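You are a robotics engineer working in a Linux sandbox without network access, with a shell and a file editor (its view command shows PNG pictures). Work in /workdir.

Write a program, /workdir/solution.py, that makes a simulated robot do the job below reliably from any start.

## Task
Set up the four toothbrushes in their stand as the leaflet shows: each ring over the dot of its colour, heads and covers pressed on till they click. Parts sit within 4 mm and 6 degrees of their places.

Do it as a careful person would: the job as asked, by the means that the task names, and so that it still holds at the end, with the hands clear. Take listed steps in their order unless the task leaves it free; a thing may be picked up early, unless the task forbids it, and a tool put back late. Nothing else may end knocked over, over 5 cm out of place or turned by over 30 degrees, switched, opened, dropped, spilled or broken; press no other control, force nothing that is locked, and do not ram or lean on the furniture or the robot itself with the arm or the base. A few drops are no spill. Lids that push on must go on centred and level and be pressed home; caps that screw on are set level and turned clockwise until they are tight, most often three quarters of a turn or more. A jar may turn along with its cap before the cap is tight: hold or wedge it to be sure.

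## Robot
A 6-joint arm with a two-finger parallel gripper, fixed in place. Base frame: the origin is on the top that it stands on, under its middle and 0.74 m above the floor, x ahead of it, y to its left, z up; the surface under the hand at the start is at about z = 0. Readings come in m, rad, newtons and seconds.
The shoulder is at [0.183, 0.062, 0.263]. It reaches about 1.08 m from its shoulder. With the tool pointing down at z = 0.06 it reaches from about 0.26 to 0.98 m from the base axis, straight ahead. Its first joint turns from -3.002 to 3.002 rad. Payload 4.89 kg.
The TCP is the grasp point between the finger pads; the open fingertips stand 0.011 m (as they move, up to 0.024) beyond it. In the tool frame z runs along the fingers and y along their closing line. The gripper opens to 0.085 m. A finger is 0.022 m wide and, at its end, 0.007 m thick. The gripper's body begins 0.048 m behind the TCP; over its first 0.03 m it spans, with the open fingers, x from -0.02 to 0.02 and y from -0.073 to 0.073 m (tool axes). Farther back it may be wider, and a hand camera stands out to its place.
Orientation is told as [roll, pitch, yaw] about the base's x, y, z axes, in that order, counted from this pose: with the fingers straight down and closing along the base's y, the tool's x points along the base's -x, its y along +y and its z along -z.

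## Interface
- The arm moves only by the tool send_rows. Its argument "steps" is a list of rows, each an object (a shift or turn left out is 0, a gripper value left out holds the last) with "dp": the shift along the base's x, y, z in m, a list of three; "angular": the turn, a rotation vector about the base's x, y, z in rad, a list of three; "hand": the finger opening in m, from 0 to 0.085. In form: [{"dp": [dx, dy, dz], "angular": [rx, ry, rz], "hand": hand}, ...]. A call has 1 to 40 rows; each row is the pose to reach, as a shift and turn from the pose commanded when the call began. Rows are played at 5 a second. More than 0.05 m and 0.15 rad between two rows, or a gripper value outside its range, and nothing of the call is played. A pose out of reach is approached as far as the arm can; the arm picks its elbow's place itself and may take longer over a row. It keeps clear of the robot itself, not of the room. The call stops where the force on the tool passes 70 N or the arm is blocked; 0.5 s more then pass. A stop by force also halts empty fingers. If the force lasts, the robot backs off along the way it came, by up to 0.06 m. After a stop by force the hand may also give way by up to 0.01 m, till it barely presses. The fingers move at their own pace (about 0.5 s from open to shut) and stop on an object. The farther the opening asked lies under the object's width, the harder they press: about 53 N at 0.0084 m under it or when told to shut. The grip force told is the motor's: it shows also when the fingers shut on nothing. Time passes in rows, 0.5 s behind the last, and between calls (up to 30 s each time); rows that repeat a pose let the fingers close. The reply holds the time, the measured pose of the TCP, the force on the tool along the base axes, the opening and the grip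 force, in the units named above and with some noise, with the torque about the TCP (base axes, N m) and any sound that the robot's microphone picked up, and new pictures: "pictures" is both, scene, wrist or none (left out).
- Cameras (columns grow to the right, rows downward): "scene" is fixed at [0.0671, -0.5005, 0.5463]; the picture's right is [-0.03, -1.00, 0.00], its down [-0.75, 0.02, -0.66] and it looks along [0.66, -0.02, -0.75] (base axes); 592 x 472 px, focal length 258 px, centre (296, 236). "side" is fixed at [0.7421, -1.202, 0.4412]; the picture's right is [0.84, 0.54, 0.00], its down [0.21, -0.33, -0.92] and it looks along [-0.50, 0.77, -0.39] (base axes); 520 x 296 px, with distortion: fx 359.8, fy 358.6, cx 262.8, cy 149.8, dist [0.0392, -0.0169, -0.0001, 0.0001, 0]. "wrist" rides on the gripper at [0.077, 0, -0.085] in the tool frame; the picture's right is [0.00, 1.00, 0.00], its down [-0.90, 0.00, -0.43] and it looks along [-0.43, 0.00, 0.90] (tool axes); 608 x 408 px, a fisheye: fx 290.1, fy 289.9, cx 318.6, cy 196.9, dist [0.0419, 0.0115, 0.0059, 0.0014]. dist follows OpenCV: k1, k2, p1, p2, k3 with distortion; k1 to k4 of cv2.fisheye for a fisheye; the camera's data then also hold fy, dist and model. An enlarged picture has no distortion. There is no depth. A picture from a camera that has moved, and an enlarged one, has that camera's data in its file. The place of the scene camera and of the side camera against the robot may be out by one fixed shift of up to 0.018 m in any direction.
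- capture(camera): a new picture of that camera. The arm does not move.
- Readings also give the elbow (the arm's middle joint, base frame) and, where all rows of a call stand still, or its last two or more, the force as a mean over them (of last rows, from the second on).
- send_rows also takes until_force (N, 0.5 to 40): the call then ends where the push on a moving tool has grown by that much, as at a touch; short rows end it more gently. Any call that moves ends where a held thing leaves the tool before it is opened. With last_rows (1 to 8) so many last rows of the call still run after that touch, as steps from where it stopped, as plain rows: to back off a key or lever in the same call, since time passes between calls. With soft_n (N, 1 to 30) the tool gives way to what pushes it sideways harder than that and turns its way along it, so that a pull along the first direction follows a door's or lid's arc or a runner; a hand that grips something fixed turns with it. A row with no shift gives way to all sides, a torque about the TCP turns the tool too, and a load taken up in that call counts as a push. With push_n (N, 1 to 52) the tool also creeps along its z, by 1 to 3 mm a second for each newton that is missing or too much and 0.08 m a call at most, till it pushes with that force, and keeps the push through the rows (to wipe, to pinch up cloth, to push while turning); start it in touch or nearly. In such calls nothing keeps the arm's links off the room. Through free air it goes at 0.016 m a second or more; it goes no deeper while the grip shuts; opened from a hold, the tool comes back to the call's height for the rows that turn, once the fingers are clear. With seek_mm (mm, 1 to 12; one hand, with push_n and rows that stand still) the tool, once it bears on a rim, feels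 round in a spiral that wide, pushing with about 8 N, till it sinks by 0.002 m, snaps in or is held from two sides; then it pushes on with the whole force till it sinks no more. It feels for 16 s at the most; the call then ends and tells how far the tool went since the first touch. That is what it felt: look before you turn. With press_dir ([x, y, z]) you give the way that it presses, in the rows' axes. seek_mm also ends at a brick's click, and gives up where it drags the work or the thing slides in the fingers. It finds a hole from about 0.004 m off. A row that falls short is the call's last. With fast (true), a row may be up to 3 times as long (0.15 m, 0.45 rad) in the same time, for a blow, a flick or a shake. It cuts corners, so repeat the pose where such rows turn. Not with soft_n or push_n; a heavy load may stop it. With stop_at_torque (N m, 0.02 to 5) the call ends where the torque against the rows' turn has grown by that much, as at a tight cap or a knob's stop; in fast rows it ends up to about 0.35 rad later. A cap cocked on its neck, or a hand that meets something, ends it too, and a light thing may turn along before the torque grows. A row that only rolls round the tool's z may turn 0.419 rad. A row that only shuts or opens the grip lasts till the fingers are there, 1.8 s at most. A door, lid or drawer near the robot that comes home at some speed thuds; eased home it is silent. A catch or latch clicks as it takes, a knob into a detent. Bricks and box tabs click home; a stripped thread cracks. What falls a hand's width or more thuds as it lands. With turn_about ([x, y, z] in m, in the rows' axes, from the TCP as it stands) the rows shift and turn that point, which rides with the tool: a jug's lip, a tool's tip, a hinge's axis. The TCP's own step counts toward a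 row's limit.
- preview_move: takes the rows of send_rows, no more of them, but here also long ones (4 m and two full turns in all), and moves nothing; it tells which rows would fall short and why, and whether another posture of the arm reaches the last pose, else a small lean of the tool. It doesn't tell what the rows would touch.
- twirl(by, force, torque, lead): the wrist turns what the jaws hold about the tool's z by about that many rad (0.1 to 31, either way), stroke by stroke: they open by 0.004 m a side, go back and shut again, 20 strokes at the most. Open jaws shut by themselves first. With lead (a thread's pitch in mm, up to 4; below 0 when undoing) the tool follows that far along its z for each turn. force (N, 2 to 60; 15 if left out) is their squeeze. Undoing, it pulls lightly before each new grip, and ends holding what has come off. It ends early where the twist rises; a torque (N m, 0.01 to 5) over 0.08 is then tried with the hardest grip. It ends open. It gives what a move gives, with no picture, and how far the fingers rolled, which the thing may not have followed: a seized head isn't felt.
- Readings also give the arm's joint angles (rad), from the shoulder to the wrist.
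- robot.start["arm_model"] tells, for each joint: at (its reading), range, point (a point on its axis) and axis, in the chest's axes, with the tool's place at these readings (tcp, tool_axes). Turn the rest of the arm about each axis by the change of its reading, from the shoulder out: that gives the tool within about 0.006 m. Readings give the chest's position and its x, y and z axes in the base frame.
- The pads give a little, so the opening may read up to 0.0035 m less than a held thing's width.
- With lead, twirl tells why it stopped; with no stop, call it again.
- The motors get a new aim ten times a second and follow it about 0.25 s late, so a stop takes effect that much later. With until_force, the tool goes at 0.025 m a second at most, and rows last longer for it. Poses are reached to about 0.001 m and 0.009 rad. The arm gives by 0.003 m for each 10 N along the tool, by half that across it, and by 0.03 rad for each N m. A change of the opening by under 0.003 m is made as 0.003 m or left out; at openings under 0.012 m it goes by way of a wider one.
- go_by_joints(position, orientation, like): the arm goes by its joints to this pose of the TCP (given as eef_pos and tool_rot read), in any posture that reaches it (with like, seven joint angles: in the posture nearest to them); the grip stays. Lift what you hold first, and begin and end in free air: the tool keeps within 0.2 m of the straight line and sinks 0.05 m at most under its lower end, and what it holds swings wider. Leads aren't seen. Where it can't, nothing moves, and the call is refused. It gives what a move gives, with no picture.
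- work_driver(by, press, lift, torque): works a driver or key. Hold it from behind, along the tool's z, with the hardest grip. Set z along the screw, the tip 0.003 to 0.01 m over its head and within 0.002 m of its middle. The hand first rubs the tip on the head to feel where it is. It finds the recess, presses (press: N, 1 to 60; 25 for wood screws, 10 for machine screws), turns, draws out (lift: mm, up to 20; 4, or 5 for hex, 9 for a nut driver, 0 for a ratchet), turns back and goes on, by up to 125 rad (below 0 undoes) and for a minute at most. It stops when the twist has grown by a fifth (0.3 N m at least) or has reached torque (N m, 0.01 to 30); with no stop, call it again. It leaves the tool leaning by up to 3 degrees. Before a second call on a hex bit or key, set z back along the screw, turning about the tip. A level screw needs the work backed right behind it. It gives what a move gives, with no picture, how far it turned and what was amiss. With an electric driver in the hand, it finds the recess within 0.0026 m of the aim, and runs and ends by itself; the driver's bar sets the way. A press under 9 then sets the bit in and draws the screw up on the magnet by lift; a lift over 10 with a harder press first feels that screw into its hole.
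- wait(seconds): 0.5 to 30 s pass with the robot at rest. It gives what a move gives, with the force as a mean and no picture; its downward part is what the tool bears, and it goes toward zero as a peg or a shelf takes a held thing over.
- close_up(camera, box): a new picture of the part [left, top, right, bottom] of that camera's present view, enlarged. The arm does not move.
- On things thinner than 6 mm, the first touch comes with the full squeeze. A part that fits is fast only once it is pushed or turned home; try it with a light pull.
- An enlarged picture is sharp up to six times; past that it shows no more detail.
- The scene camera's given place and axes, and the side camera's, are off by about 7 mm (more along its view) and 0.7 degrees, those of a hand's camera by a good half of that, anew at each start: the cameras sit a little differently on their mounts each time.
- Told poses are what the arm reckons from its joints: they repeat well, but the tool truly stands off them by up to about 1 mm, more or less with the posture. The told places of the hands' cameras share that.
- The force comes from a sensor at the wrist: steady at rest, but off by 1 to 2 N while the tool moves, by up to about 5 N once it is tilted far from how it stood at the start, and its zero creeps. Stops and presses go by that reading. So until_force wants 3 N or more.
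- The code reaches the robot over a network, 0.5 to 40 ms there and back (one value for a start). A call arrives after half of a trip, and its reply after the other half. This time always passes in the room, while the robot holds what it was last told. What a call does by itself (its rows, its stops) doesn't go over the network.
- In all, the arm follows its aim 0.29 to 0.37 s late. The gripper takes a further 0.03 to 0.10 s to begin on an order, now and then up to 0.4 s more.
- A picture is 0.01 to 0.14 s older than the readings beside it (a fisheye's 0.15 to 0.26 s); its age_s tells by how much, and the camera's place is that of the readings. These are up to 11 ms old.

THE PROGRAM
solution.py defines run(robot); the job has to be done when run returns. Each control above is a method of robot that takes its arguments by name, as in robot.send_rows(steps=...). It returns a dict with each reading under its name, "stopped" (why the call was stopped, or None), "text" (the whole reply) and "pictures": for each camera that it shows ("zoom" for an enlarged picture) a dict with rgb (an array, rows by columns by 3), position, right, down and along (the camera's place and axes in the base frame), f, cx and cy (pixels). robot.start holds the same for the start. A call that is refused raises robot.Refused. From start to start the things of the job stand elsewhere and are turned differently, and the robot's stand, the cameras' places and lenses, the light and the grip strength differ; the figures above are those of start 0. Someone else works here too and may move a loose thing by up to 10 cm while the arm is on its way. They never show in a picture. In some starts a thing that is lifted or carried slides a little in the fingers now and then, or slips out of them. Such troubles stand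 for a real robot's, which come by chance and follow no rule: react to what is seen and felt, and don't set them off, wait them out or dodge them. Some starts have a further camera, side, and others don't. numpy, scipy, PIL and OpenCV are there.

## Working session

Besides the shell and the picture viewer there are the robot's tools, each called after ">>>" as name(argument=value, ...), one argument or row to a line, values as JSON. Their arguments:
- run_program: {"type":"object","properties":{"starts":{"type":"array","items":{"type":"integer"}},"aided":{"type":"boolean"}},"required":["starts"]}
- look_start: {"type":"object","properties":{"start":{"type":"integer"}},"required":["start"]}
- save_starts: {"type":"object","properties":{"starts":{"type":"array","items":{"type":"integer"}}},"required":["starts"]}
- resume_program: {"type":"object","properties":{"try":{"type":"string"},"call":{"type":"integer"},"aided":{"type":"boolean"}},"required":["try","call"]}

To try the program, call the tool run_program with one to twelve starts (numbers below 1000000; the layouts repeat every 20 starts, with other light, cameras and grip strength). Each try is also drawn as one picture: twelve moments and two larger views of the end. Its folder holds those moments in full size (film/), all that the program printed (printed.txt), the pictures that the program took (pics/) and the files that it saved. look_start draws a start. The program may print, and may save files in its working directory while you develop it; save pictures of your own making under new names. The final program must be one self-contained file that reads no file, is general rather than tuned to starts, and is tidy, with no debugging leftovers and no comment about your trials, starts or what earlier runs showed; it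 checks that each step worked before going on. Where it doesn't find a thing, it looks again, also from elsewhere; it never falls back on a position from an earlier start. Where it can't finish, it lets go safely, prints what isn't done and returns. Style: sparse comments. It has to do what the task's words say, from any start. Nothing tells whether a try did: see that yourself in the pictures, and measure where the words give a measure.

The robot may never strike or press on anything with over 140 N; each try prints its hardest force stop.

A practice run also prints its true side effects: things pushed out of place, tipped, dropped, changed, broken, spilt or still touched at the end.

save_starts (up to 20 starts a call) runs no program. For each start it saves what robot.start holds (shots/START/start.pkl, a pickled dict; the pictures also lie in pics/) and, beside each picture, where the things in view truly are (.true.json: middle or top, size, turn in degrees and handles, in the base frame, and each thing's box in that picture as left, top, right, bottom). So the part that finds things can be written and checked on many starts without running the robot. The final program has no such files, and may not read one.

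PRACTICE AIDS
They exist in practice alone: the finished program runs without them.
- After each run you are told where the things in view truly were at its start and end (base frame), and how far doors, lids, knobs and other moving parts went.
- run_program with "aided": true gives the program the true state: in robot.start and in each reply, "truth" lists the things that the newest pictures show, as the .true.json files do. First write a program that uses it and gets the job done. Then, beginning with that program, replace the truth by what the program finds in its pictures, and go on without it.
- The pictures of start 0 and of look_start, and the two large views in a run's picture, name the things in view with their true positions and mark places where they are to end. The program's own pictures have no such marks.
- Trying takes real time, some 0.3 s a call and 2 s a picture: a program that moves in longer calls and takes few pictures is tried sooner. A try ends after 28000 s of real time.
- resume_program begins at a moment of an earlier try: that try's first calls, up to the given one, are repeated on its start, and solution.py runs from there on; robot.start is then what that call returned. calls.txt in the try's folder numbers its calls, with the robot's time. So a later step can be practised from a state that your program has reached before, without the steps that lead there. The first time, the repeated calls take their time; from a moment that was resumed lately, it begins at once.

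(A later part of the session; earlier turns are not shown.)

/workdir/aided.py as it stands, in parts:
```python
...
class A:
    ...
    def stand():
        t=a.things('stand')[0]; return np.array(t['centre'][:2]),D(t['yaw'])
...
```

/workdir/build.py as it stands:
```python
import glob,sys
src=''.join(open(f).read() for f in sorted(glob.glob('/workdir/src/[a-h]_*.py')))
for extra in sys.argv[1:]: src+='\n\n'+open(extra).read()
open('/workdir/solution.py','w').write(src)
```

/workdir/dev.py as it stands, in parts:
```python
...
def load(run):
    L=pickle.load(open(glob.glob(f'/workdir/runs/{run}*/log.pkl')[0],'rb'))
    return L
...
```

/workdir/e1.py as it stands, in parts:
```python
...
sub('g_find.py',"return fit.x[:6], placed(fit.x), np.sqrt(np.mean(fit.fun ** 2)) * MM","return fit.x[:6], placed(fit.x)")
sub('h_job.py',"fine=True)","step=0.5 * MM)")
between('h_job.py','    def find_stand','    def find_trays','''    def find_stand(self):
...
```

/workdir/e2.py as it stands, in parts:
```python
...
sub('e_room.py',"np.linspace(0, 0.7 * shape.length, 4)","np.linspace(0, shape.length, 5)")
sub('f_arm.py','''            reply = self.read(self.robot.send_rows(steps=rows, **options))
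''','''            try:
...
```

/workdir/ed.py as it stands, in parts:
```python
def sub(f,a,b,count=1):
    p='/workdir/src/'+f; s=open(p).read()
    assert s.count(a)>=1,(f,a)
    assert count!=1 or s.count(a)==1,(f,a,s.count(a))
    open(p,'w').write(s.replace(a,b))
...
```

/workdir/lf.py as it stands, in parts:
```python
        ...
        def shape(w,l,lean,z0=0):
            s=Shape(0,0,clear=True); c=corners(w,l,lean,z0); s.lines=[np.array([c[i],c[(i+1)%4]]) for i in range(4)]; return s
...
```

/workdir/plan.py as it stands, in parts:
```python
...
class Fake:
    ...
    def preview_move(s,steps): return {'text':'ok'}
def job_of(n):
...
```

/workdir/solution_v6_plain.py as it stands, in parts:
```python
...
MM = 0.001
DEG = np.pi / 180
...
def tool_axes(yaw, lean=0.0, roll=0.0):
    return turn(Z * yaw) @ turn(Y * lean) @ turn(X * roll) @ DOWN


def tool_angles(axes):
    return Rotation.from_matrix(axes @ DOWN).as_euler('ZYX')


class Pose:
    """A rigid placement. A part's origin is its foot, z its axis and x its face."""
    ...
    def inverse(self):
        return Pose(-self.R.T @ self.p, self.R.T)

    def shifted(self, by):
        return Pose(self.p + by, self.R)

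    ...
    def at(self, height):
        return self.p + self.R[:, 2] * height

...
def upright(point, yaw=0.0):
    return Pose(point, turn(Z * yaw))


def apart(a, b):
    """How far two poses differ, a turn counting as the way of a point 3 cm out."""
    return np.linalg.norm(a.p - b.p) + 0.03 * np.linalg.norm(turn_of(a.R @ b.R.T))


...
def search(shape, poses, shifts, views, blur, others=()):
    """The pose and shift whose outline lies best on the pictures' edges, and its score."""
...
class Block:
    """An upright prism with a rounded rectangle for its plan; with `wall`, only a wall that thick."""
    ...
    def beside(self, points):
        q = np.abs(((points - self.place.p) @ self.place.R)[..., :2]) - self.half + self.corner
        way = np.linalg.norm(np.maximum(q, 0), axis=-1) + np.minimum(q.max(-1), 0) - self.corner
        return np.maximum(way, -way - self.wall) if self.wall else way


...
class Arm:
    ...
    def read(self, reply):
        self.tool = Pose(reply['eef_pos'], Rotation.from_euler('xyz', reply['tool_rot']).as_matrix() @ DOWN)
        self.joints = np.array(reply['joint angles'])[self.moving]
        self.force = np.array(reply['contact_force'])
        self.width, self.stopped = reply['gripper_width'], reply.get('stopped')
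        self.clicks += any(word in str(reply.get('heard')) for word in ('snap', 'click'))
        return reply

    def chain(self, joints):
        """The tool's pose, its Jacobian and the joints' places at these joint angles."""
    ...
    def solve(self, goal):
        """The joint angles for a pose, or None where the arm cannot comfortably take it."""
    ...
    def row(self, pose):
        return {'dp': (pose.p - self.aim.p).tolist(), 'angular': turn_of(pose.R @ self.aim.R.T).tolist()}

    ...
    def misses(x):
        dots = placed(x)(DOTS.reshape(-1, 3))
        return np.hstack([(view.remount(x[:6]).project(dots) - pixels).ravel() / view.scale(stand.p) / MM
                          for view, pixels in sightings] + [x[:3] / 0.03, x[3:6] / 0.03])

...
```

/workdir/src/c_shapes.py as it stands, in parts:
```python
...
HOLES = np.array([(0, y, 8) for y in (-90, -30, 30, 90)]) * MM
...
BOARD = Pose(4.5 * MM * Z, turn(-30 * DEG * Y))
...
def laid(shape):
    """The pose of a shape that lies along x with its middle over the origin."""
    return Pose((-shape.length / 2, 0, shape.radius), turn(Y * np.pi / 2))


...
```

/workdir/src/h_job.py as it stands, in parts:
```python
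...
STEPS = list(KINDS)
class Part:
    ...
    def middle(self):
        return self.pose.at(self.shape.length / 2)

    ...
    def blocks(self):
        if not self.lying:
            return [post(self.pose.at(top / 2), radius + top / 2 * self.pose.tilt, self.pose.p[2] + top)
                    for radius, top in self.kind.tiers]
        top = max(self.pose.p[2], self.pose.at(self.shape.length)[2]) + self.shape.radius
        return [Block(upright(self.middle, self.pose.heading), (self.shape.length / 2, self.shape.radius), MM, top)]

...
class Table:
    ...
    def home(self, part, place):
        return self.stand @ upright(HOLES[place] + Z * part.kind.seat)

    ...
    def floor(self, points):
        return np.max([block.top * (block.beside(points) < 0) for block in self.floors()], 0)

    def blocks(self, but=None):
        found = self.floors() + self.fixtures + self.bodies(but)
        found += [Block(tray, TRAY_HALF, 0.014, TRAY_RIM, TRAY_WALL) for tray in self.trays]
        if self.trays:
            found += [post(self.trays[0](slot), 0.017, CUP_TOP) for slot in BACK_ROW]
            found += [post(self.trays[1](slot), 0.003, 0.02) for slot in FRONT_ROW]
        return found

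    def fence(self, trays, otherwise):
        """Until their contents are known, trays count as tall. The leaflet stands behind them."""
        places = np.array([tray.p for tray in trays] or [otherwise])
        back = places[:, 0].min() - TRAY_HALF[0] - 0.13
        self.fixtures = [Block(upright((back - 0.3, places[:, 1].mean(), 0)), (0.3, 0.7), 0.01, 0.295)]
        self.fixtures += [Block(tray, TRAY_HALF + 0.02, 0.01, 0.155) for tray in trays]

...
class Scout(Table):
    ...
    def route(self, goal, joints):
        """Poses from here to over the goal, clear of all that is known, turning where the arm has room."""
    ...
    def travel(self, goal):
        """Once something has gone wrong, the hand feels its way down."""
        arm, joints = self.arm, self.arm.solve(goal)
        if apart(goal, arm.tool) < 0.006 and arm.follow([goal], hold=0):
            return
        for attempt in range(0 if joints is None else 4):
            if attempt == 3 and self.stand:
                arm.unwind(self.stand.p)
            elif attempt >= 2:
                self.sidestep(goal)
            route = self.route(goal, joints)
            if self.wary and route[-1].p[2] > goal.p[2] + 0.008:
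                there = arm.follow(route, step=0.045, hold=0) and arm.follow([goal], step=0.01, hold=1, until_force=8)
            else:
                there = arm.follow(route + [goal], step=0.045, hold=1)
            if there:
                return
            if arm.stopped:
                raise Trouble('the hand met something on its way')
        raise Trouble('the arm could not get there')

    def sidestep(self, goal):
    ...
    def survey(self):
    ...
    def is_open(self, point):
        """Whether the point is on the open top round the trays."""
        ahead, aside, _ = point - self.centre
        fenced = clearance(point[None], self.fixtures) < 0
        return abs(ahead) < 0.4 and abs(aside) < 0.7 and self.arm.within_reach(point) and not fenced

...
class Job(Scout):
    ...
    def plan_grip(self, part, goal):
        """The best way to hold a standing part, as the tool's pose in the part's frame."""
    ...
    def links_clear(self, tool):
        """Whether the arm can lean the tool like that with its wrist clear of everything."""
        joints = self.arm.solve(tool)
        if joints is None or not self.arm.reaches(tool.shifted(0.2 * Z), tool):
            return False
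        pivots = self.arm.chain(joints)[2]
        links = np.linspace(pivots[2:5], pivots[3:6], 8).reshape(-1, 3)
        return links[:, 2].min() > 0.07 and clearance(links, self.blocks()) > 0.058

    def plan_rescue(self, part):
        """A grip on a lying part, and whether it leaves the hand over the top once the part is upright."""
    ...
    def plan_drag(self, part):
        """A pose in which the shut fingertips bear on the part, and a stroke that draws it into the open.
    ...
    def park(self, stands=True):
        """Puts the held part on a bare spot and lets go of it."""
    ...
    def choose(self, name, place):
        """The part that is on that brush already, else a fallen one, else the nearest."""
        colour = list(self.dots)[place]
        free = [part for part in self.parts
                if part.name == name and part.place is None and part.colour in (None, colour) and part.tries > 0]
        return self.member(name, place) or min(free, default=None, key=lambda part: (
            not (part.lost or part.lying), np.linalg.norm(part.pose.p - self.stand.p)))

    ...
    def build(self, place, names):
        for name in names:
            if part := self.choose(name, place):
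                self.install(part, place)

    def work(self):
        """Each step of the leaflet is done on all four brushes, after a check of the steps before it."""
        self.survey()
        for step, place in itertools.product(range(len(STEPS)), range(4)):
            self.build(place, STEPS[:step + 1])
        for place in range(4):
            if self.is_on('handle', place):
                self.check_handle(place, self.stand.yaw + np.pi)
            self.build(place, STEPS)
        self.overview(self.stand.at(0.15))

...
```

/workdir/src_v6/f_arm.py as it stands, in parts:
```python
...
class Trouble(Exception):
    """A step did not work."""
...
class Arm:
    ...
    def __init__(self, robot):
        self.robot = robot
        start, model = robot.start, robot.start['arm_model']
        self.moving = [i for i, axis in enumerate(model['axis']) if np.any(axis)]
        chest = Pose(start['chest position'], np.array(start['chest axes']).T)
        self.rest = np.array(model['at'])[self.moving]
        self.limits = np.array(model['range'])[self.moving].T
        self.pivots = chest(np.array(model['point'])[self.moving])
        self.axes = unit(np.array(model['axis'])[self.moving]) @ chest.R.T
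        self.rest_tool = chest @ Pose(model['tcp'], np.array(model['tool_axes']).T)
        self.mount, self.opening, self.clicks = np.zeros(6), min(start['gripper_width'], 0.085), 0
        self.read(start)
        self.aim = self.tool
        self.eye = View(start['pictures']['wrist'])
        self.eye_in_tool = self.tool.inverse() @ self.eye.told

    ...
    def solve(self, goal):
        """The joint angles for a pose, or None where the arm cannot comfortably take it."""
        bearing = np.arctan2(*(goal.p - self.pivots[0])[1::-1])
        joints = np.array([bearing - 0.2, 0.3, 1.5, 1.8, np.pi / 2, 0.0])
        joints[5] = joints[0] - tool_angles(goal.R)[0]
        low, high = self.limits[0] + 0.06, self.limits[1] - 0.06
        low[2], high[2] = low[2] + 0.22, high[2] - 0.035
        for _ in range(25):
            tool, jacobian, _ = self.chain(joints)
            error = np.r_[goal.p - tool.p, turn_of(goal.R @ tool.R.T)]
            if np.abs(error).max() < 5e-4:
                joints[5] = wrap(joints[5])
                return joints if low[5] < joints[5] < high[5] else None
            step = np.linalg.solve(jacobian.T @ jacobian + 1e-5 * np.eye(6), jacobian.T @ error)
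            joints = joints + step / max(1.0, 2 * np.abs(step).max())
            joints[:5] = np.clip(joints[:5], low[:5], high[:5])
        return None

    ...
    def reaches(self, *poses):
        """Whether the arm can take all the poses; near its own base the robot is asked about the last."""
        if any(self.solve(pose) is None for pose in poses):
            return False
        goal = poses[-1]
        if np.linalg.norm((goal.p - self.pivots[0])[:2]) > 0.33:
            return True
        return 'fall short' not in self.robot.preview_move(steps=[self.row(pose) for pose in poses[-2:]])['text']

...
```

```bash
cd /workdir && sed -n 1,45p plan.py; for a in "5 386 387" "6 411 412" "9 142 143" "3 227 228"; do set -- $a; awk -v a=$2 -v b=$3 '$1>=a && $1<=b+1' runs/050_start$1/trace.txt | grep " fit handle" | tail -1; done; python3 - <<'E'
import pickle,numpy as np
s=pickle.load(open('/workdir/shots/5/start.pkl','rb')); m=s['arm_model']; print({k:np.round(v,3).tolist() for k,v in m.items() if k in('range','point','axis','at')})
E
```

```text
from dev import *
import json,sys,time
class Fake:
    def __init__(s,n): s.start=pickle.load(open(f'/workdir/shots/{n}/start.pkl','rb'))
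    def preview_move(s,steps): return {'text':'ok'}
def job_of(n):
    j=Job(Fake(n)); T={}
    for cam in ('scene','wrist','side'):
        try:
            for t in json.load(open(f'/workdir/shots/{n}/pics/000_{cam}.true.json'))['things']: T[(t['name'],*t['centre'])]=t
        except FileNotFoundError: pass
    T=list(T.values()); get=lambda k:[t for t in T if k in t['name']]
    st=get('stand')[0]; j.stand=upright(np.array(st['centre'])*(1,1,0),(st['yaw']-90)*DEG)
    j.dots={c:tint(np.array(v)) for c,v in COLOURS.items()}
    trays=[]
    for k,x in (('handle',0.038),('head',-0.038)):
        f=upright(np.mean([t['centre'] for t in get(k)],0)*(1,1,0),(get(k)[0]['yaw']-90)*DEG); trays.append(f.shifted(f.R[:,0]*x))
    j.furnish(*trays)
    for r in j.parts[-4:]:
        p=np.array(get(r.colour)[0]['centre']); r.pose,r.lost=upright([*p[:2],j.floor(p)],j.trays[0].yaw),False
    return j
if __name__=='__main__':
  for n in map(int,sys.argv[1:]) if sys.argv[1:] else range(20):
    j=job_of(n); out=[]
    for name in KINDS:
        for place,colour in enumerate(j.dots):
            free=[p for p in j.parts if p.name==name and p.place is None and p.colour in (None,colour)]
            part=min(free,key=lambda p:np.linalg.norm(p.pose.p-j.stand.p)); goal=j.home(part,place)
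            try:
                g=j.plan_grip(part,goal); a=tool_angles(g.R)/DEG
                s='%s%d:%d/%d/%d r%.0f'%(name[0].upper() if name=='handle' else name[0],place,round(a[0]),round(a[1]),round(g.inverse()(Z*(part.kind.low+part.kind.high)/2)[0]*1000),min(99,j.room([part.pose@g],part,part.pose)[0]*1000))
                j.held,j.in_hand=part,g.inverse()
                if not part.kind.faced: goal=goal.spun(j.best_turn(part,goal))
                s+=',%.0f'%min(99,j.room([goal@g],part,goal)[0]*1000)
            except Trouble as e: s='%s%d:FAIL(%s)'%(name,place,str(e)[:12])
            out.append(s); j.held=None; part.pose,part.place=j.home(part,place),place
    print(n,' '.join(out))
387       fit handle [ 546.7 -706.2   12.7] yaw -21.8 tilt 90.1 share 0.75 | err [-1.4  0.3 -1.4] yaw -80.8 (tilt 90)
412       fit handle [ 516.  -815.1   13.2] yaw -0.1 tilt 90.0 share 0.81 | err [ 1.   0.4 -0.8] yaw -90.1 (tilt 90)
143       fit handle [ 160.1 -421.2   13.6] yaw -98.5 tilt 90.1 share 0.82 | err [ 0.1 -0.3 -0.6] yaw 179.5 (tilt 90)
228       fit handle [ 260.4 -543.2   60.8] yaw 81.1 tilt 116.4 share 0.49 | err [ -1.1 -28.9 -16. ] yaw 30.1 (tilt 63)
{'at': [-1.153, 0.277, 0.0, 1.606, 1.881, 1.572, -1.154], 'range': [[-2.967, 2.967], [-1.658, 1.955], [0.0, 0.0], [0.035, 2.862], [-1.152, 4.765], [-2.967, 2.967], [-3.054, 3.054]], 'point': [[0.06, 0.0, 0.0], [0.186, 0.056, 0.0], [0.186, 0.056, 0.0], [0.113, -0.103, 0.409], [0.265, -0.444, 0.289], [0.381, -0.393, 0.289], [0.421, -0.484, 0.189]], 'axis': [[0.0, 0.0, 1.0], [0.914, 0.405, 0.0], [0.0, 0.0, 0.0], [0.914, 0.405, 0.0], [-0.914, -0.405, 0.0], [-0.405, 0.914, 0.002], [-0.002, 0.001, -1.0]]}
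```

```bash
cd /workdir && cat > pk.py <<'E'
from plan import *
def case(n,foot,mid,placed):
    j=job_of(n)
    for place in range(placed):
        p=j.choose('handle',place); p.pose,p.place=j.home(p,place),place
    part=j.choose('handle',placed); d=np.array(mid)-foot; h=np.arctan2(d[1],d[0])
    part.pose=upright((foot[0]*MM+0.0735*np.cos(h),foot[1]*MM+0.0735*np.sin(h),0),h)@laid(part.shape)
    return j,part
def place_arm(j,tool):
    j.arm.tool=j.arm.aim=tool; j.arm.joints=j.arm.solve(tool)
if __name__=='__main__':
  for n,foot,mid,placed in ((5,(546.7,-706.2),(517,-749.5),2),(6,(516,-815.1),(516,-741),3),(9,(160.1,-421.2),(169,-348),1)):
    j,part=case(n,foot,mid,placed); tool,stands=j.plan_rescue(part)
    print(n,'grip',tool.p*1000,tool_angles(tool.R)/DEG,[None if (q:=j.arm.solve(tool.shifted(Z*z))) is None else (q/DEG).round() for z in (0,0.075,0.2)])
    place_arm(j,tool.shifted(0.22*Z)); j.held,j.in_hand=part,tool.inverse()@part.pose; j.arm.opening=0.018
    goals=[]
    class Stop(Exception): pass
    def tr(g): goals.append(g); raise Stop
    j.travel=tr; j.go_up=lambda:None
    try: j.park(stands)
    except Stop: pass
    g=goals[0]; q=j.arm.solve(g); print(' goal',g.p*1000,tool_angles(g.R)/DEG,q/DEG, 'low',j.arm.solve(g.shifted(-0.2*Z))/DEG)
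    for p in j.route(g,q)[::2]:
        s=j.arm.solve(p); print('   ',(p.p*1000).round(),(tool_angles(p.R)/DEG).round(),None if s is None else (s/DEG).round())
E
python3 pk.py
```

```text
5 grip [ 501.65 -764.77   32.51] [-119.65   21.5    12.91] [array([-75.,  73.,  36., 103.,  66.,  45.]), array([-75.,  68.,  35.,  96.,  66.,  45.]), array([-75.,  65.,  22.,  81.,  66.,  45.])]
 goal [ 527.4  -644.66  273.78] [-138.  -68.    0.] [-47.5   51.9   61.97 112.66 158.    91.31] low [-47.5   68.16  62.31 129.26 158.    91.3 ]
    [ 489. -728.  255.] [-120.   21.   13.] [-75.  54.  40.  88.  66.  46.]
    [ 463. -656.  259.] [-120.   19.   13.] [-76.  40.  64.  99.  67.  46.]
    [ 450. -618.  261.] [-122.   10.   11.] [-73.  32.  78. 112.  75.  50.]
    [ 444. -602.  262.] [-124.   -1.   10.] [-70.  28.  84. 121.  85.  55.]
    [ 440. -589.  263.] [-127.  -12.    8.] [-66.  26.  90. 129.  96.  59.]
    [ 447. -593.  264.] [-129.  -23.    6.] [-62.  28.  89. 133. 108.  63.]
    [ 454. -598.  265.] [-131.  -34.    5.] [-57.  31.  88. 135. 121.  68.]
    [ 462. -603.  266.] [-133.  -45.    3.] [-54.  35.  86. 135. 133.  72.]
    [ 471. -609.  267.] [-136.  -56.    2.] [-51.  40.  81. 132. 146.  78.]
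    [ 495. -624.  270.] [-138.  -67.    0.] [-48.  47.  72. 121. 157.  88.]
    [ 527. -645.  274.] [-138.  -68.   -0.] [-48.  52.  62. 113. 158.  91.]
6 grip [ 516.   -741.32   28.94] [90. 22.  0.] [array([ -65.,   63.,   65.,  148.,   99., -156.]), array([ -65.,   56.,   65.,  141.,   99., -156.]), array([ -65.,   48.,   60.,  129.,   99., -156.])]
 goal [ 522.84 -730.05  273.78] [-120.  -68.    0.] [-52.78  58.09  61.35 163.28 148.76  41.67] low [-52.78  76.75  55.84 176.38 148.75  41.73]
    [ 496. -707.  252.] [88. 21.  0.] [ -65.   42.   68.  129.  100. -154.]
    [ 458. -642.  257.] [82. 19.  0.] [ -65.   33.   81.  130.  100. -149.]
    [ 452. -630.  258.] [71. 14.  0.] [ -65.   33.   79.  122.  100. -138.]
    [ 448. -623.  259.] [61.  9.  0.] [ -66.   33.   76.  115.   98. -127.]
    [ 445. -618.  259.] [50.  5.  0.] [ -67.   34.   74.  110.   94. -117.]
    [ 442. -614.  260.] [39.  0.  0.] [ -69.   34.   73.  107.   90. -108.]
    [ 440. -610.  260.] [28. -4.  0.] [-70.  33.  75. 107.  86. -99.]
    [ 438. -606.  260.] [17. -9.  0.] [-72.  31.  77. 109.  81. -89.]
    [ 436. -602.  261.] [  7. -14.   0.] [-74.  29.  82. 114.  77. -80.]
    [ 433. -598.  261.] [ -4. -18.  -0.] [-75.  27.  87. 121.  73. -70.]
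    [ 431. -595.  261.] [-15. -23.   0.] [-76.  25.  93. 130.  70. -59.]
    [ 433. -596.  262.] [-26. -28.  -0.] [-76.  24.  99. 140.  69. -47.]
    [ 435. -600.  262.] [-36. -32.  -0.] [-76.  23. 103. 152.  70. -35.]
    [ 437. -604.  262.] [-47. -37.   0.] [-74.  24. 106. 164.  74. -22.]
    [ 440. -607.  263.] [-58. -41.  -0.] [-72.  25. 109. 174.  81. -11.]
    [ 442. -611.  263.] [-69. -46.   0.] [-69.  27. 109. 182.  90.   0.]
    [ 445. -615.  263.] [-79. -51.   0.] [-65.  30. 108. 188. 101.   9.]
    [ 448. -620.  264.] [-90. -55.   0.] [-61.  34. 105. 190. 114.  18.]
    [ 452. -626.  264.] [-101.  -60.    0.] [-57.  38. 100. 189. 127.  26.]
    [ 460. -636.  265.] [-112.  -64.    0.] [-54.  43.  92. 183. 140.  34.]
    [ 501. -697.  271.] [-118.  -67.    0.] [-53.  52.  73. 171. 146.  39.]
    [ 523. -730.  274.] [-120.  -68.    0.] [-53.  58.  61. 163. 149.  42.]Traceback (most recent call last):
  File "/workdir/pk.py", line 13, in <module>
    j,part=case(n,foot,mid,placed); tool,stands=j.plan_rescue(part)
                                                ~~~~~~~~~~~~~^^^^^^
  File "<string>", line 1546, in plan_rescue
dev.HemmedIn: there is no way to take hold of it
```

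```bash
cd /workdir && cat > x_prev.py <<'E'
import re
def run(robot):
    j=Job(robot); arm=j.arm
    j.fence([],np.array([0.3,-0.5,0]))
    a=Pose((0.516,-0.741,0.26),tool_axes(90*DEG,22*DEG)); j.travel(a)
    g=Pose((0.5228,-0.730,0.274),tool_axes(-120*DEG,-68*DEG))
    route=j.route(g,arm.solve(g)); print(len(route))
    def prev(poses):
        try: return robot.preview_move(steps=[arm.row(p) for p in poses])['text']
        except robot.Refused as e: return 'REFUSED '+str(e)
    print('A',prev(route[::2]+[g])[:900])
    print('B',prev([g])[:900])
    j.travel(Pose((0.45,-0.6,0.35),tool_axes(-60*DEG)))
    # map of wrist bends
    base=np.radians([-53,40,85,0,0,0])
    for q6 in (-140,-90,-45,0,45,90,140):
        print('q6',q6)
        for q4 in (60,90,120,150,180,210):
            s=''
            for q5 in (10,20,30,45,60,120,135,142,150,160,170):
                q=base+np.radians([0,0,0,q4,q5,q6]); path=[arm.chain(arm.joints+(q-arm.joints)*t)[0] for t in np.linspace(0.1,1,10)]
                t=prev(path); s+='.' if 'every row' in t else 'R' if 'REFUSED' in t else 'b' if 'body' in t or 'itself' in t else 'j' if 'joint' in t else 'x'
                if s[-1]!='.' and s[-1] not in seen: seen.add(s[-1]); print(s[-1],t[:500])
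            print('  ',q4,s)
seen=set()
E
python3 build.py x_prev.py
```

```text
(no output)
```

>>> run_program(
  starts=[6],
  aided=true,
)

```text
start 6: the program ran to its end; ended at 31 s after 466 calls; force stops 0; side effects: none; picture: runs/051_start6/film.png
truly, at the start (base frame, m): toothbrush stand middle [0.323, -0.565, 0.018], turned 133.0 degrees; toothbrush handle middle [0.297, -0.93, 0.078], turned 90.0 degrees; blue marker ring middle [0.355, -0.801, 0.008], turned 137.0 degrees; toothbrush handle middle [0.297, -0.87, 0.078], turned 90.0 degrees; pink marker ring middle [0.373, -0.93, 0.008], turned 90.0 degrees; toothbrush handle middle [0.297, -0.81, 0.078], turned 90.0 degrees; green marker ring middle [0.373, -0.75, 0.008], turned 90.0 degrees; toothbrush handle middle [0.297, -0.75, 0.078], turned 90.0 degrees; orange marker ring middle [0.451, -0.833, 0.004], turned -3.0 degrees; sonic brush head middle [0.374, -0.35, 0.037], turned 90.0 degrees; travel cover middle [0.297, -0.35, 0.047], turned 90.0 degrees; sonic brush head middle [0.374, -0.29, 0.037], turned 90.0 degrees; travel cover middle [0.297, -0.29, 0.047], turned 90.0 degrees; sonic brush head middle [0.374, -0.23, 0.037], turned 90.0 degrees; travel cover middle [0.297, -0.23, 0.047], turned 90.0 degrees; sonic brush head middle [0.374, -0.17, 0.037], turned 90.0 degrees
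truly, at the end (base frame, m): toothbrush stand middle [0.323, -0.565, 0.018], turned 133.0 degrees; toothbrush handle middle [0.297, -0.93, 0.078], turned 90.0 degrees; blue marker ring middle [0.355, -0.801, 0.008], turned 137.0 degrees; toothbrush handle middle [0.297, -0.87, 0.078], turned 90.0 degrees; pink marker ring middle [0.373, -0.93, 0.008], turned 90.0 degrees; toothbrush handle middle [0.297, -0.81, 0.078], turned 90.0 degrees; green marker ring middle [0.373, -0.75, 0.008], turned 90.0 degrees; toothbrush handle middle [0.297, -0.75, 0.078], turned 90.0 degrees; orange marker ring middle [0.451, -0.833, 0.004], turned -3.0 degrees; sonic brush head middle [0.374, -0.35, 0.037], turned 90.0 degrees; travel cover middle [0.297, -0.35, 0.047], turned 90.0 degrees; sonic brush head middle [0.374, -0.29, 0.037], turned 90.0 degrees; travel cover middle [0.297, -0.29, 0.047], turned 90.0 degrees; sonic brush head middle [0.374, -0.23, 0.037], turned 90.0 degrees; travel cover middle [0.297, -0.23, 0.047], turned 90.0 degrees; sonic brush head middle [0.374, -0.17, 0.037], turned 90.0 degrees
43
A would fall short: row 18, 19, 20, 21, 22, 23 (row 18: joint 6 at its end (1 is at the shoulder); short by 0.003 m and 2.705 rad; no clear posture reaches the last pose from here; it does with the tool turned by [0.227, -0.14, 0.0] rad about the base axes)
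B would fall short: row 1 (row 1: joint 6 at its end (1 is at the shoulder); short by 0.015 m and 2.286 rad; no clear posture reaches the last pose from here; it does with the tool turned by [0.227, -0.14, 0.0] rad about the base axes)
q6 -140
j would fall short: row 10 (row 10: joint 6 at its end (1 is at the shoulder); short by 0.001 m and 0.576 rad; another posture of the arm reaches the last pose)
b would fall short: row 9, 10 (row 9: the arm would meet the robot's body; short by 0.001 m and 0.157 rad; no clear posture reaches the last pose from here; it does with the tool turned by [0.087, -0.209, -0.122] rad about the base axes)
   60 .......jjbb
   90 ........bbb
   120 ........bbb
   150 ........bbb
   180 jjj.....bbb
   210 jjjj.....bb
q6 -90
   60 .........bb
   90 .........bb
   120 .........bb
   150 .........bb
   180 .........bb
   210 .........bb
q6 -45
   60 ...........
   90 ...........
   120 ...........
   150 ...........
   180 ...........
   210 ...........
q6 0
   60 ...........
   90 ...........
   120 ...........
   150 ...........
   180 ...........
   210 ..........b
q6 45
   60 .........bb
   90 ........bbb
   120 ........bbb
   150 ........bbb
   180 ........bbb
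   210 .........bb
q6 90
   60 .........bb
   90 .........bb
   120 .........bb
   150 .........bb
   180 .........bb
   210 .........bb
q6 140
   60 jj.........
   90 ...........
   120 ...........
   150 ...........
   180 ...........
   210 .......jbbb
```

```bash
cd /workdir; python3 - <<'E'
import re,glob,numpy as np
for run in ('048','050'):
  for d in sorted(glob.glob(f'/workdir/runs/{run}_start*')):
    L=open(d+'/trace.txt').read().split('\n'); out=[]
    num=lambda l:np.array(re.search(r'\[([^\]]*)\]',l)[1].split(),float)
    idx=[i for i,l in enumerate(L) if 'LET GO' in l]
    for a,b in zip(idx,idx[1:]+[len(L)]):
        p=num(L[a]); new=[num(l) for l in L[a:b] if 'NEW toothbrush handle' in l]
        new=[q for q in new if q[2]<120]
        if run=='050': new=new[:3]
        far=max([np.linalg.norm((q-p)[:2]) for q in new],default=-1)
        out.append('z%3.0f:%4.0f'%(p[2],far))
    print(d[-11:],' '.join(out))
E
```

```text
/048_start0 z182:  16 z174:  -1 z202:   7 z338:  77
/048_start1 z177:  32 z338: 186 z338: 288 z340:  40
048_start10 z179: 188 z215:  -1 z338:  36 z217:  -1
048_start15 z182: 126 z338: 105 z338:  91 z216:  92
/048_start2 z176:  -1 z338:  59 z189:  74 z214: 114
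/048_start3 z186:  74 z338:  90 z338:  75 z338: 136
/048_start4 z174:  -1 z230: 109 z340: 167
/048_start5 z180:  37 z338: 101 z338: 109 z192:  44
/048_start6 z180: 124 z215:  -1 z221: 169 z341: 183
/048_start7 z180: 204 z256:  -1 z190:1184 z222:  93
/048_start8 z176:  92 z338: 121 z339: 162 z219: 155
/048_start9 z182:  22 z338:  -1 z338: 242 z219:  41
/050_start1 z173: 151 z190: 184 z285: 350
050_start10 z173:  -1 z285:  17 z285: 173 z192: 222
050_start15 z182:   7 z176:  10 z178: 154 z182: 107
/050_start2 z175:  14 z176: 171 z186: 212 z287:   5
/050_start3 z173:  -1 z182:  17 z173:  -1 z177: 272
/050_start4 z180: 189 z184: 196 z183:  73 z187: 217
/050_start5 z179: 115 z285: 222 z285: 244
/050_start6 z180: 176 z182: 219 z181: 205 z193: 302
/050_start8 z175: 146 z175:  -1 z189: 135 z191: 159
/050_start9 z176:  -1 z176: 286 z177: 123 z181: 203
```

```bash
cd /workdir && cat > /tmp/e.py <<'E'
from ed import *
sub('f_arm.py','''        low[2], high[2] = low[2] + 0.22, high[2] - 0.035
''','''        low[2], high[2] = low[2] + 0.22, high[2] - 0.035
        low[4], high[4] = 15 * DEG, 140 * DEG  # bent farther, the wrist brings the hand against the arm
''')
sub('f_arm.py','''        self.read(start)
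        self.aim = self.tool
''','''        self.read(start)
        self.aim, self.misses = self.tool, []
''')
sub('f_arm.py','''        if any(self.solve(pose) is None for pose in poses):
            return False
''','''        if any(self.solve(pose) is None or any(apart(pose, miss) < 0.02 for miss in self.misses) for pose in poses):
            return False
''')
sub('h_job.py','''        raise Trouble('the arm could not get there')
''','''        arm.misses.append(goal)
        raise Trouble('the arm could not get there')
''')
sub('h_job.py','''        if joints is None or not self.arm.reaches(tool.shifted(0.2 * Z), tool):''','''        if joints is None or not self.arm.reaches(*(tool.shifted(Z * z) for z in (0.04, 0.08, 0.14, 0.2, 0))):''')
sub('h_job.py','''        self.survey()
        for step, place in itertools.product(range(len(STEPS)), range(4)):
            self.build(place, STEPS[:step + 1])
''','''        self.survey()
        far_first = np.argsort(-np.linalg.norm(self.stand(HOLES) - self.trays[0].p, axis=1))
        for step, place in itertools.product(range(len(STEPS)), far_first):
            self.build(place, STEPS[:step + 1])
''')
E
./go.sh && python3 pk.py 2>&1 | grep -E "grip|goal|Error|Hemmed"; cat dt2.py
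```

```text
built
5 grip [ 501.65 -764.77   32.51] [-119.65   21.5    12.91] [array([-75.,  73.,  36., 103.,  66.,  45.]), array([-75.,  68.,  35.,  96.,  66.,  45.]), array([-75.,  65.,  22.,  81.,  66.,  45.])]
 goal [ 534.21 -350.65  273.78] [-168.  -68.    0.] [-33.82  47.93  56.35  44.4  131.7  158.91] low [-33.82  60.74  63.36  64.2  131.7  158.92]
6 grip [ 516.   -741.32   28.94] [90. 22.  0.] [array([ -65.,   63.,   65.,  148.,   99., -156.]), array([ -65.,   56.,   65.,  141.,   99., -156.]), array([ -65.,   48.,   60.,  129.,   99., -156.])]
 goal [ 515.3  -650.66  273.78] [-90. -68.   0.] [-55.51  44.98  92.55 201.41 121.67  14.42] low [-55.51  67.4   86.45 217.73 121.67  14.43]
dev.HemmedIn: there is no way to take hold of it
from plan import *
import time,collections
from multiprocessing import Pool
def trial(a):
    lay,seed=a
    j=job_of(lay); tray=j.trays[1]; rng=np.random.default_rng(seed)
    heads=[p for p in j.parts if p.name=='head']; k=rng.integers(4); part=heads[k]
    for h in heads[:k]: j.parts.remove(h)
    def gap(pose):
        axis=np.linspace(pose.p,pose.at(part.shape.length),24)
        return min(w.beside(axis).min() for w in j.walls(part))-part.shape.radius
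    while 1:
        yaw=rng.uniform(0,2*np.pi); foot=tray(FRONT_ROW[k]*(1,1,0)+np.r_[rng.uniform(-.02,.02,2),0])
        mid=foot+turn(Z*yaw)[:,0]*0.033
        part.pose=upright(mid*(1,1,0)+Z*TRAY_FLOOR,yaw)@laid(part.shape)
        if gap(part.pose)>0 and j.floor(mid)>0: break
    for it in range(6):
        try:
            tool,stands=j.plan_rescue(part); return it
        except HemmedIn:
            try: tool,stroke=j.plan_drag(part)
            except Trouble: return 'noway%d'%it
            part.bumps.append(tool)
            ax=part.pose.R[:,2]; move=(stroke@ax*ax+stroke)/2
            for s in range(10):
                new=part.pose.shifted(move/10)
                if gap(new)<-0.0005: break
                part.pose=new
    return 'stuck'
if __name__=='__main__':
    with Pool(2) as p: r=p.map(trial,[(4+i%3*6,i) for i in range(int(sys.argv[1]))],1)
    print(r, collections.Counter(r))
```

```bash
cd /workdir && nproc && cat > mc.py <<'E'
from plan import *
import time,collections
from multiprocessing import Pool
LEAF={1:(33.8,-608.9,-11.09),3:(125.9,-599.9,-5.05),6:(118.6,-619.4,-6.76),15:(46.1,-501,-1.38),0:(84.7,-528,-7.05),2:(129.4,-492,-14.69),4:(111.8,-620.8,-1.11),5:(117.9,-513.7,2.95),7:(95.5,-583.5,-1.72),8:(83.5,-596.6,-0.69),9:(117.9,-520,-6.93),10:(135.9,-569.3,-15.75)}
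class Stop(Exception): pass
def setup(lay,rng):
    j=job_of(lay); g=LEAF[lay]; pose=j.leaflet=upright((g[0]*MM,g[1]*MM,0),g[2]*DEG)
    j.fixtures[:1]=[Block(pose@upright(-0.45*X),(0.3,0.7),0.01,0.295),Block(pose@BOARD@upright(-0.07*X),(0.07,0.212),MM,0.275)]
    order=np.argsort(-np.linalg.norm(j.stand(HOLES)-j.trays[0].p,axis=1)); k=rng.integers(4)
    for place in order[:k]:
        p=j.choose('handle',place); p.pose,p.place=j.home(p,place),place
    return j,j.choose('handle',order[k]),order[k]
def gap(j,part,pose):
    axis=np.linspace(pose.p,pose.at(0.112),16)
    return min([w.beside(axis).min() for w in j.blocks(part) if w.top>j.floor(pose.at(0.07))+MM])-part.shape.radius
def trial(a):
    lay,kind,seed=a; rng=np.random.default_rng(seed); j,part,place=setup(lay,rng)
    for _ in range(999):
        if kind=='leaf': mid=j.leaflet((0.0145+rng.uniform(0,0.003),rng.uniform(-0.2,0.2),0)); yaw=j.leaflet.yaw+np.pi/2+np.pi*rng.integers(2)
        elif kind=='stand': mid=j.stand((rng.choice([-1,1])*(0.0525+rng.uniform(0,0.003)),rng.uniform(-0.12,0.12),0)); yaw=j.stand.yaw+np.pi/2+np.pi*rng.integers(2)
        elif kind=='tray': mid=j.trays[0]((rng.uniform(-0.02,0.06),rng.uniform(-0.04,0.06),0)); yaw=j.trays[0].yaw+np.pi/2+np.pi*rng.integers(2)+rng.normal(0,0.15)
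        else: mid=j.stand.p+(rng.uniform(-0.25,0.25),rng.uniform(-0.35,0.25),0); yaw=rng.uniform(0,7)
        mid=mid*(1,1,0); mid[2]=j.floor(mid); part.pose=upright(mid,yaw)@laid(part.shape)
        if gap(j,part,part.pose)>-0.001 and j.is_open(part.middle): break
    else: return kind,'skip',a
    log=''; where=(part.middle[:2]*1000).round()
    for it in range(8):
        try:
            tool,stands=j.plan_rescue(part)
        except HemmedIn:
            try: tool,stroke=j.plan_drag(part)
            except Trouble: return kind,log+'NOWAY',a,where
            part.bumps.append(tool); log+='d'
            ax=part.pose.R[:,2]; move=(stroke@ax*ax+stroke)/2
            for s in range(10):
                new=part.pose.shifted(move/10)
                if gap(j,part,new)<-0.0015: break
                part.pose=new
            continue
        top=tool.shifted(0.2*Z); j.arm.tool=j.arm.aim=top; j.arm.joints=j.arm.solve(top); j.held,j.in_hand=part,tool.inverse()@part.pose; goals=[]
        def tr(g): goals.append(g); raise Stop
        j.travel=tr; j.go_up=lambda:None
        try: j.park(stands)
        except Stop: pass
        except Trouble: return kind,log+'NOPARK',a,where
        j.held=None; part.pose=goals[0].shifted(-0.2*Z)@j.in_hand
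        bad=sum(j.arm.solve(p) is None for p in j.route(goals[0],j.arm.solve(goals[0])))
        log+=('S' if stands else 'l')+('!'*(bad>2))
        if stands:
            part.pose=upright(part.pose.p*(1,1,0),rng.uniform(0,7))
            try: j.plan_grip(part,j.home(part,place))
            except Trouble: log+='NOGRIP'
            return kind,log,a,where
    return kind,log+'STUCK',a,where
if __name__=='__main__':
    n=int(sys.argv[1]); kinds=sys.argv[2].split(','); lays=list(LEAF)
    with Pool(2) as p: r=p.map(trial,[(lays[i%12],k,i) for k in kinds for i in range(n)],1)
    for k in kinds: print(k,collections.Counter(x[1] for x in r if x[0]==k))
    for x in r:
        if re.search('NO|STUCK',x[1]): print(x)
E
sed -i 's/^import time,collections/import time,collections,re/' mc.py; time timeout 560 python3 mc.py 24 leaf,stand,open
```

```text
2
leaf Counter({'dS': 19, 'lS': 2, 'S': 1, 'dlS': 1, 'dS!': 1})
stand Counter({'dS': 12, 'S': 4, 'ddddddddSTUCK': 3, 'dlS': 2, 'lS': 2, 'ddlS': 1})
open Counter({'S': 19, 'lS': 4, 'lS!': 1})
('stand', 'ddddddddSTUCK', (2, 'stand', 5), array([ 328., -633.]))
('stand', 'ddddddddSTUCK', (0, 'stand', 16), array([ 420., -393.]))
('stand', 'ddddddddSTUCK', (2, 'stand', 17), array([ 338., -632.]))
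real	4m37.371s
user	8m42.528s
sys	0m8.158s
```

```bash
cd /workdir; ls; wc -l src/*.py; md5sum solution.py solution_v6_plain.py
```

```text
aided.py
base.py
be.py
bt.py
bt2.py
bt3.py
bt4.py
bt5.py
bt6.py
build.py
cal.py
ct.py
ct2.py
dbg.py
dev.py
dims.py
dt.py
dt2.py
dt3.py
e1.py
e2.py
e3.py
e4.py
ed.py
ends.py
ev.sh
geo.py
go.sh
gs.py
he.py
held.py
hy.py
hy2.py
lf.py
lf2.py
lf3.py
lt.py
lt2.py
mc.py
mont.py
pics
pk.py
plan.py
prof.py
pv.py
rt.py
runs
sh.py
shots
sl.py
solution.py
solution_v4_plain.py
solution_v5_plain.py
solution_v6_plain.py
sp.py
src
src_v1
src_v2
src_v3
src_v4
src_v5
src_v6
start0
summ.py
t1.py
t10.py
t11.py
t12.py
t2.py
t3.py
t4.py
t5.py
t6.py
t7.py
t8.py
t9.py
tab.py
tl.py
tr.sh
trace.txt
tv.py
unused.py
v
vis.py
x1.py
x2.py
x_cfg.py
x_dist.py
x_drop.py
x_hand.py
x_prev.py
x_survey.py
x_two.py
   15 src/a_head.py
   87 src/b_geom.py
  120 src/c_shapes.py
  221 src/d_view.py
   57 src/e_room.py
  171 src/f_arm.py
  171 src/g_find.py
 1077 src/h_job.py
 1919 total
27cc478c4eea2639a132faaf25d6a337  solution.py
59acf9d13d6721440cc4186b569c12ed  solution_v6_plain.py
```

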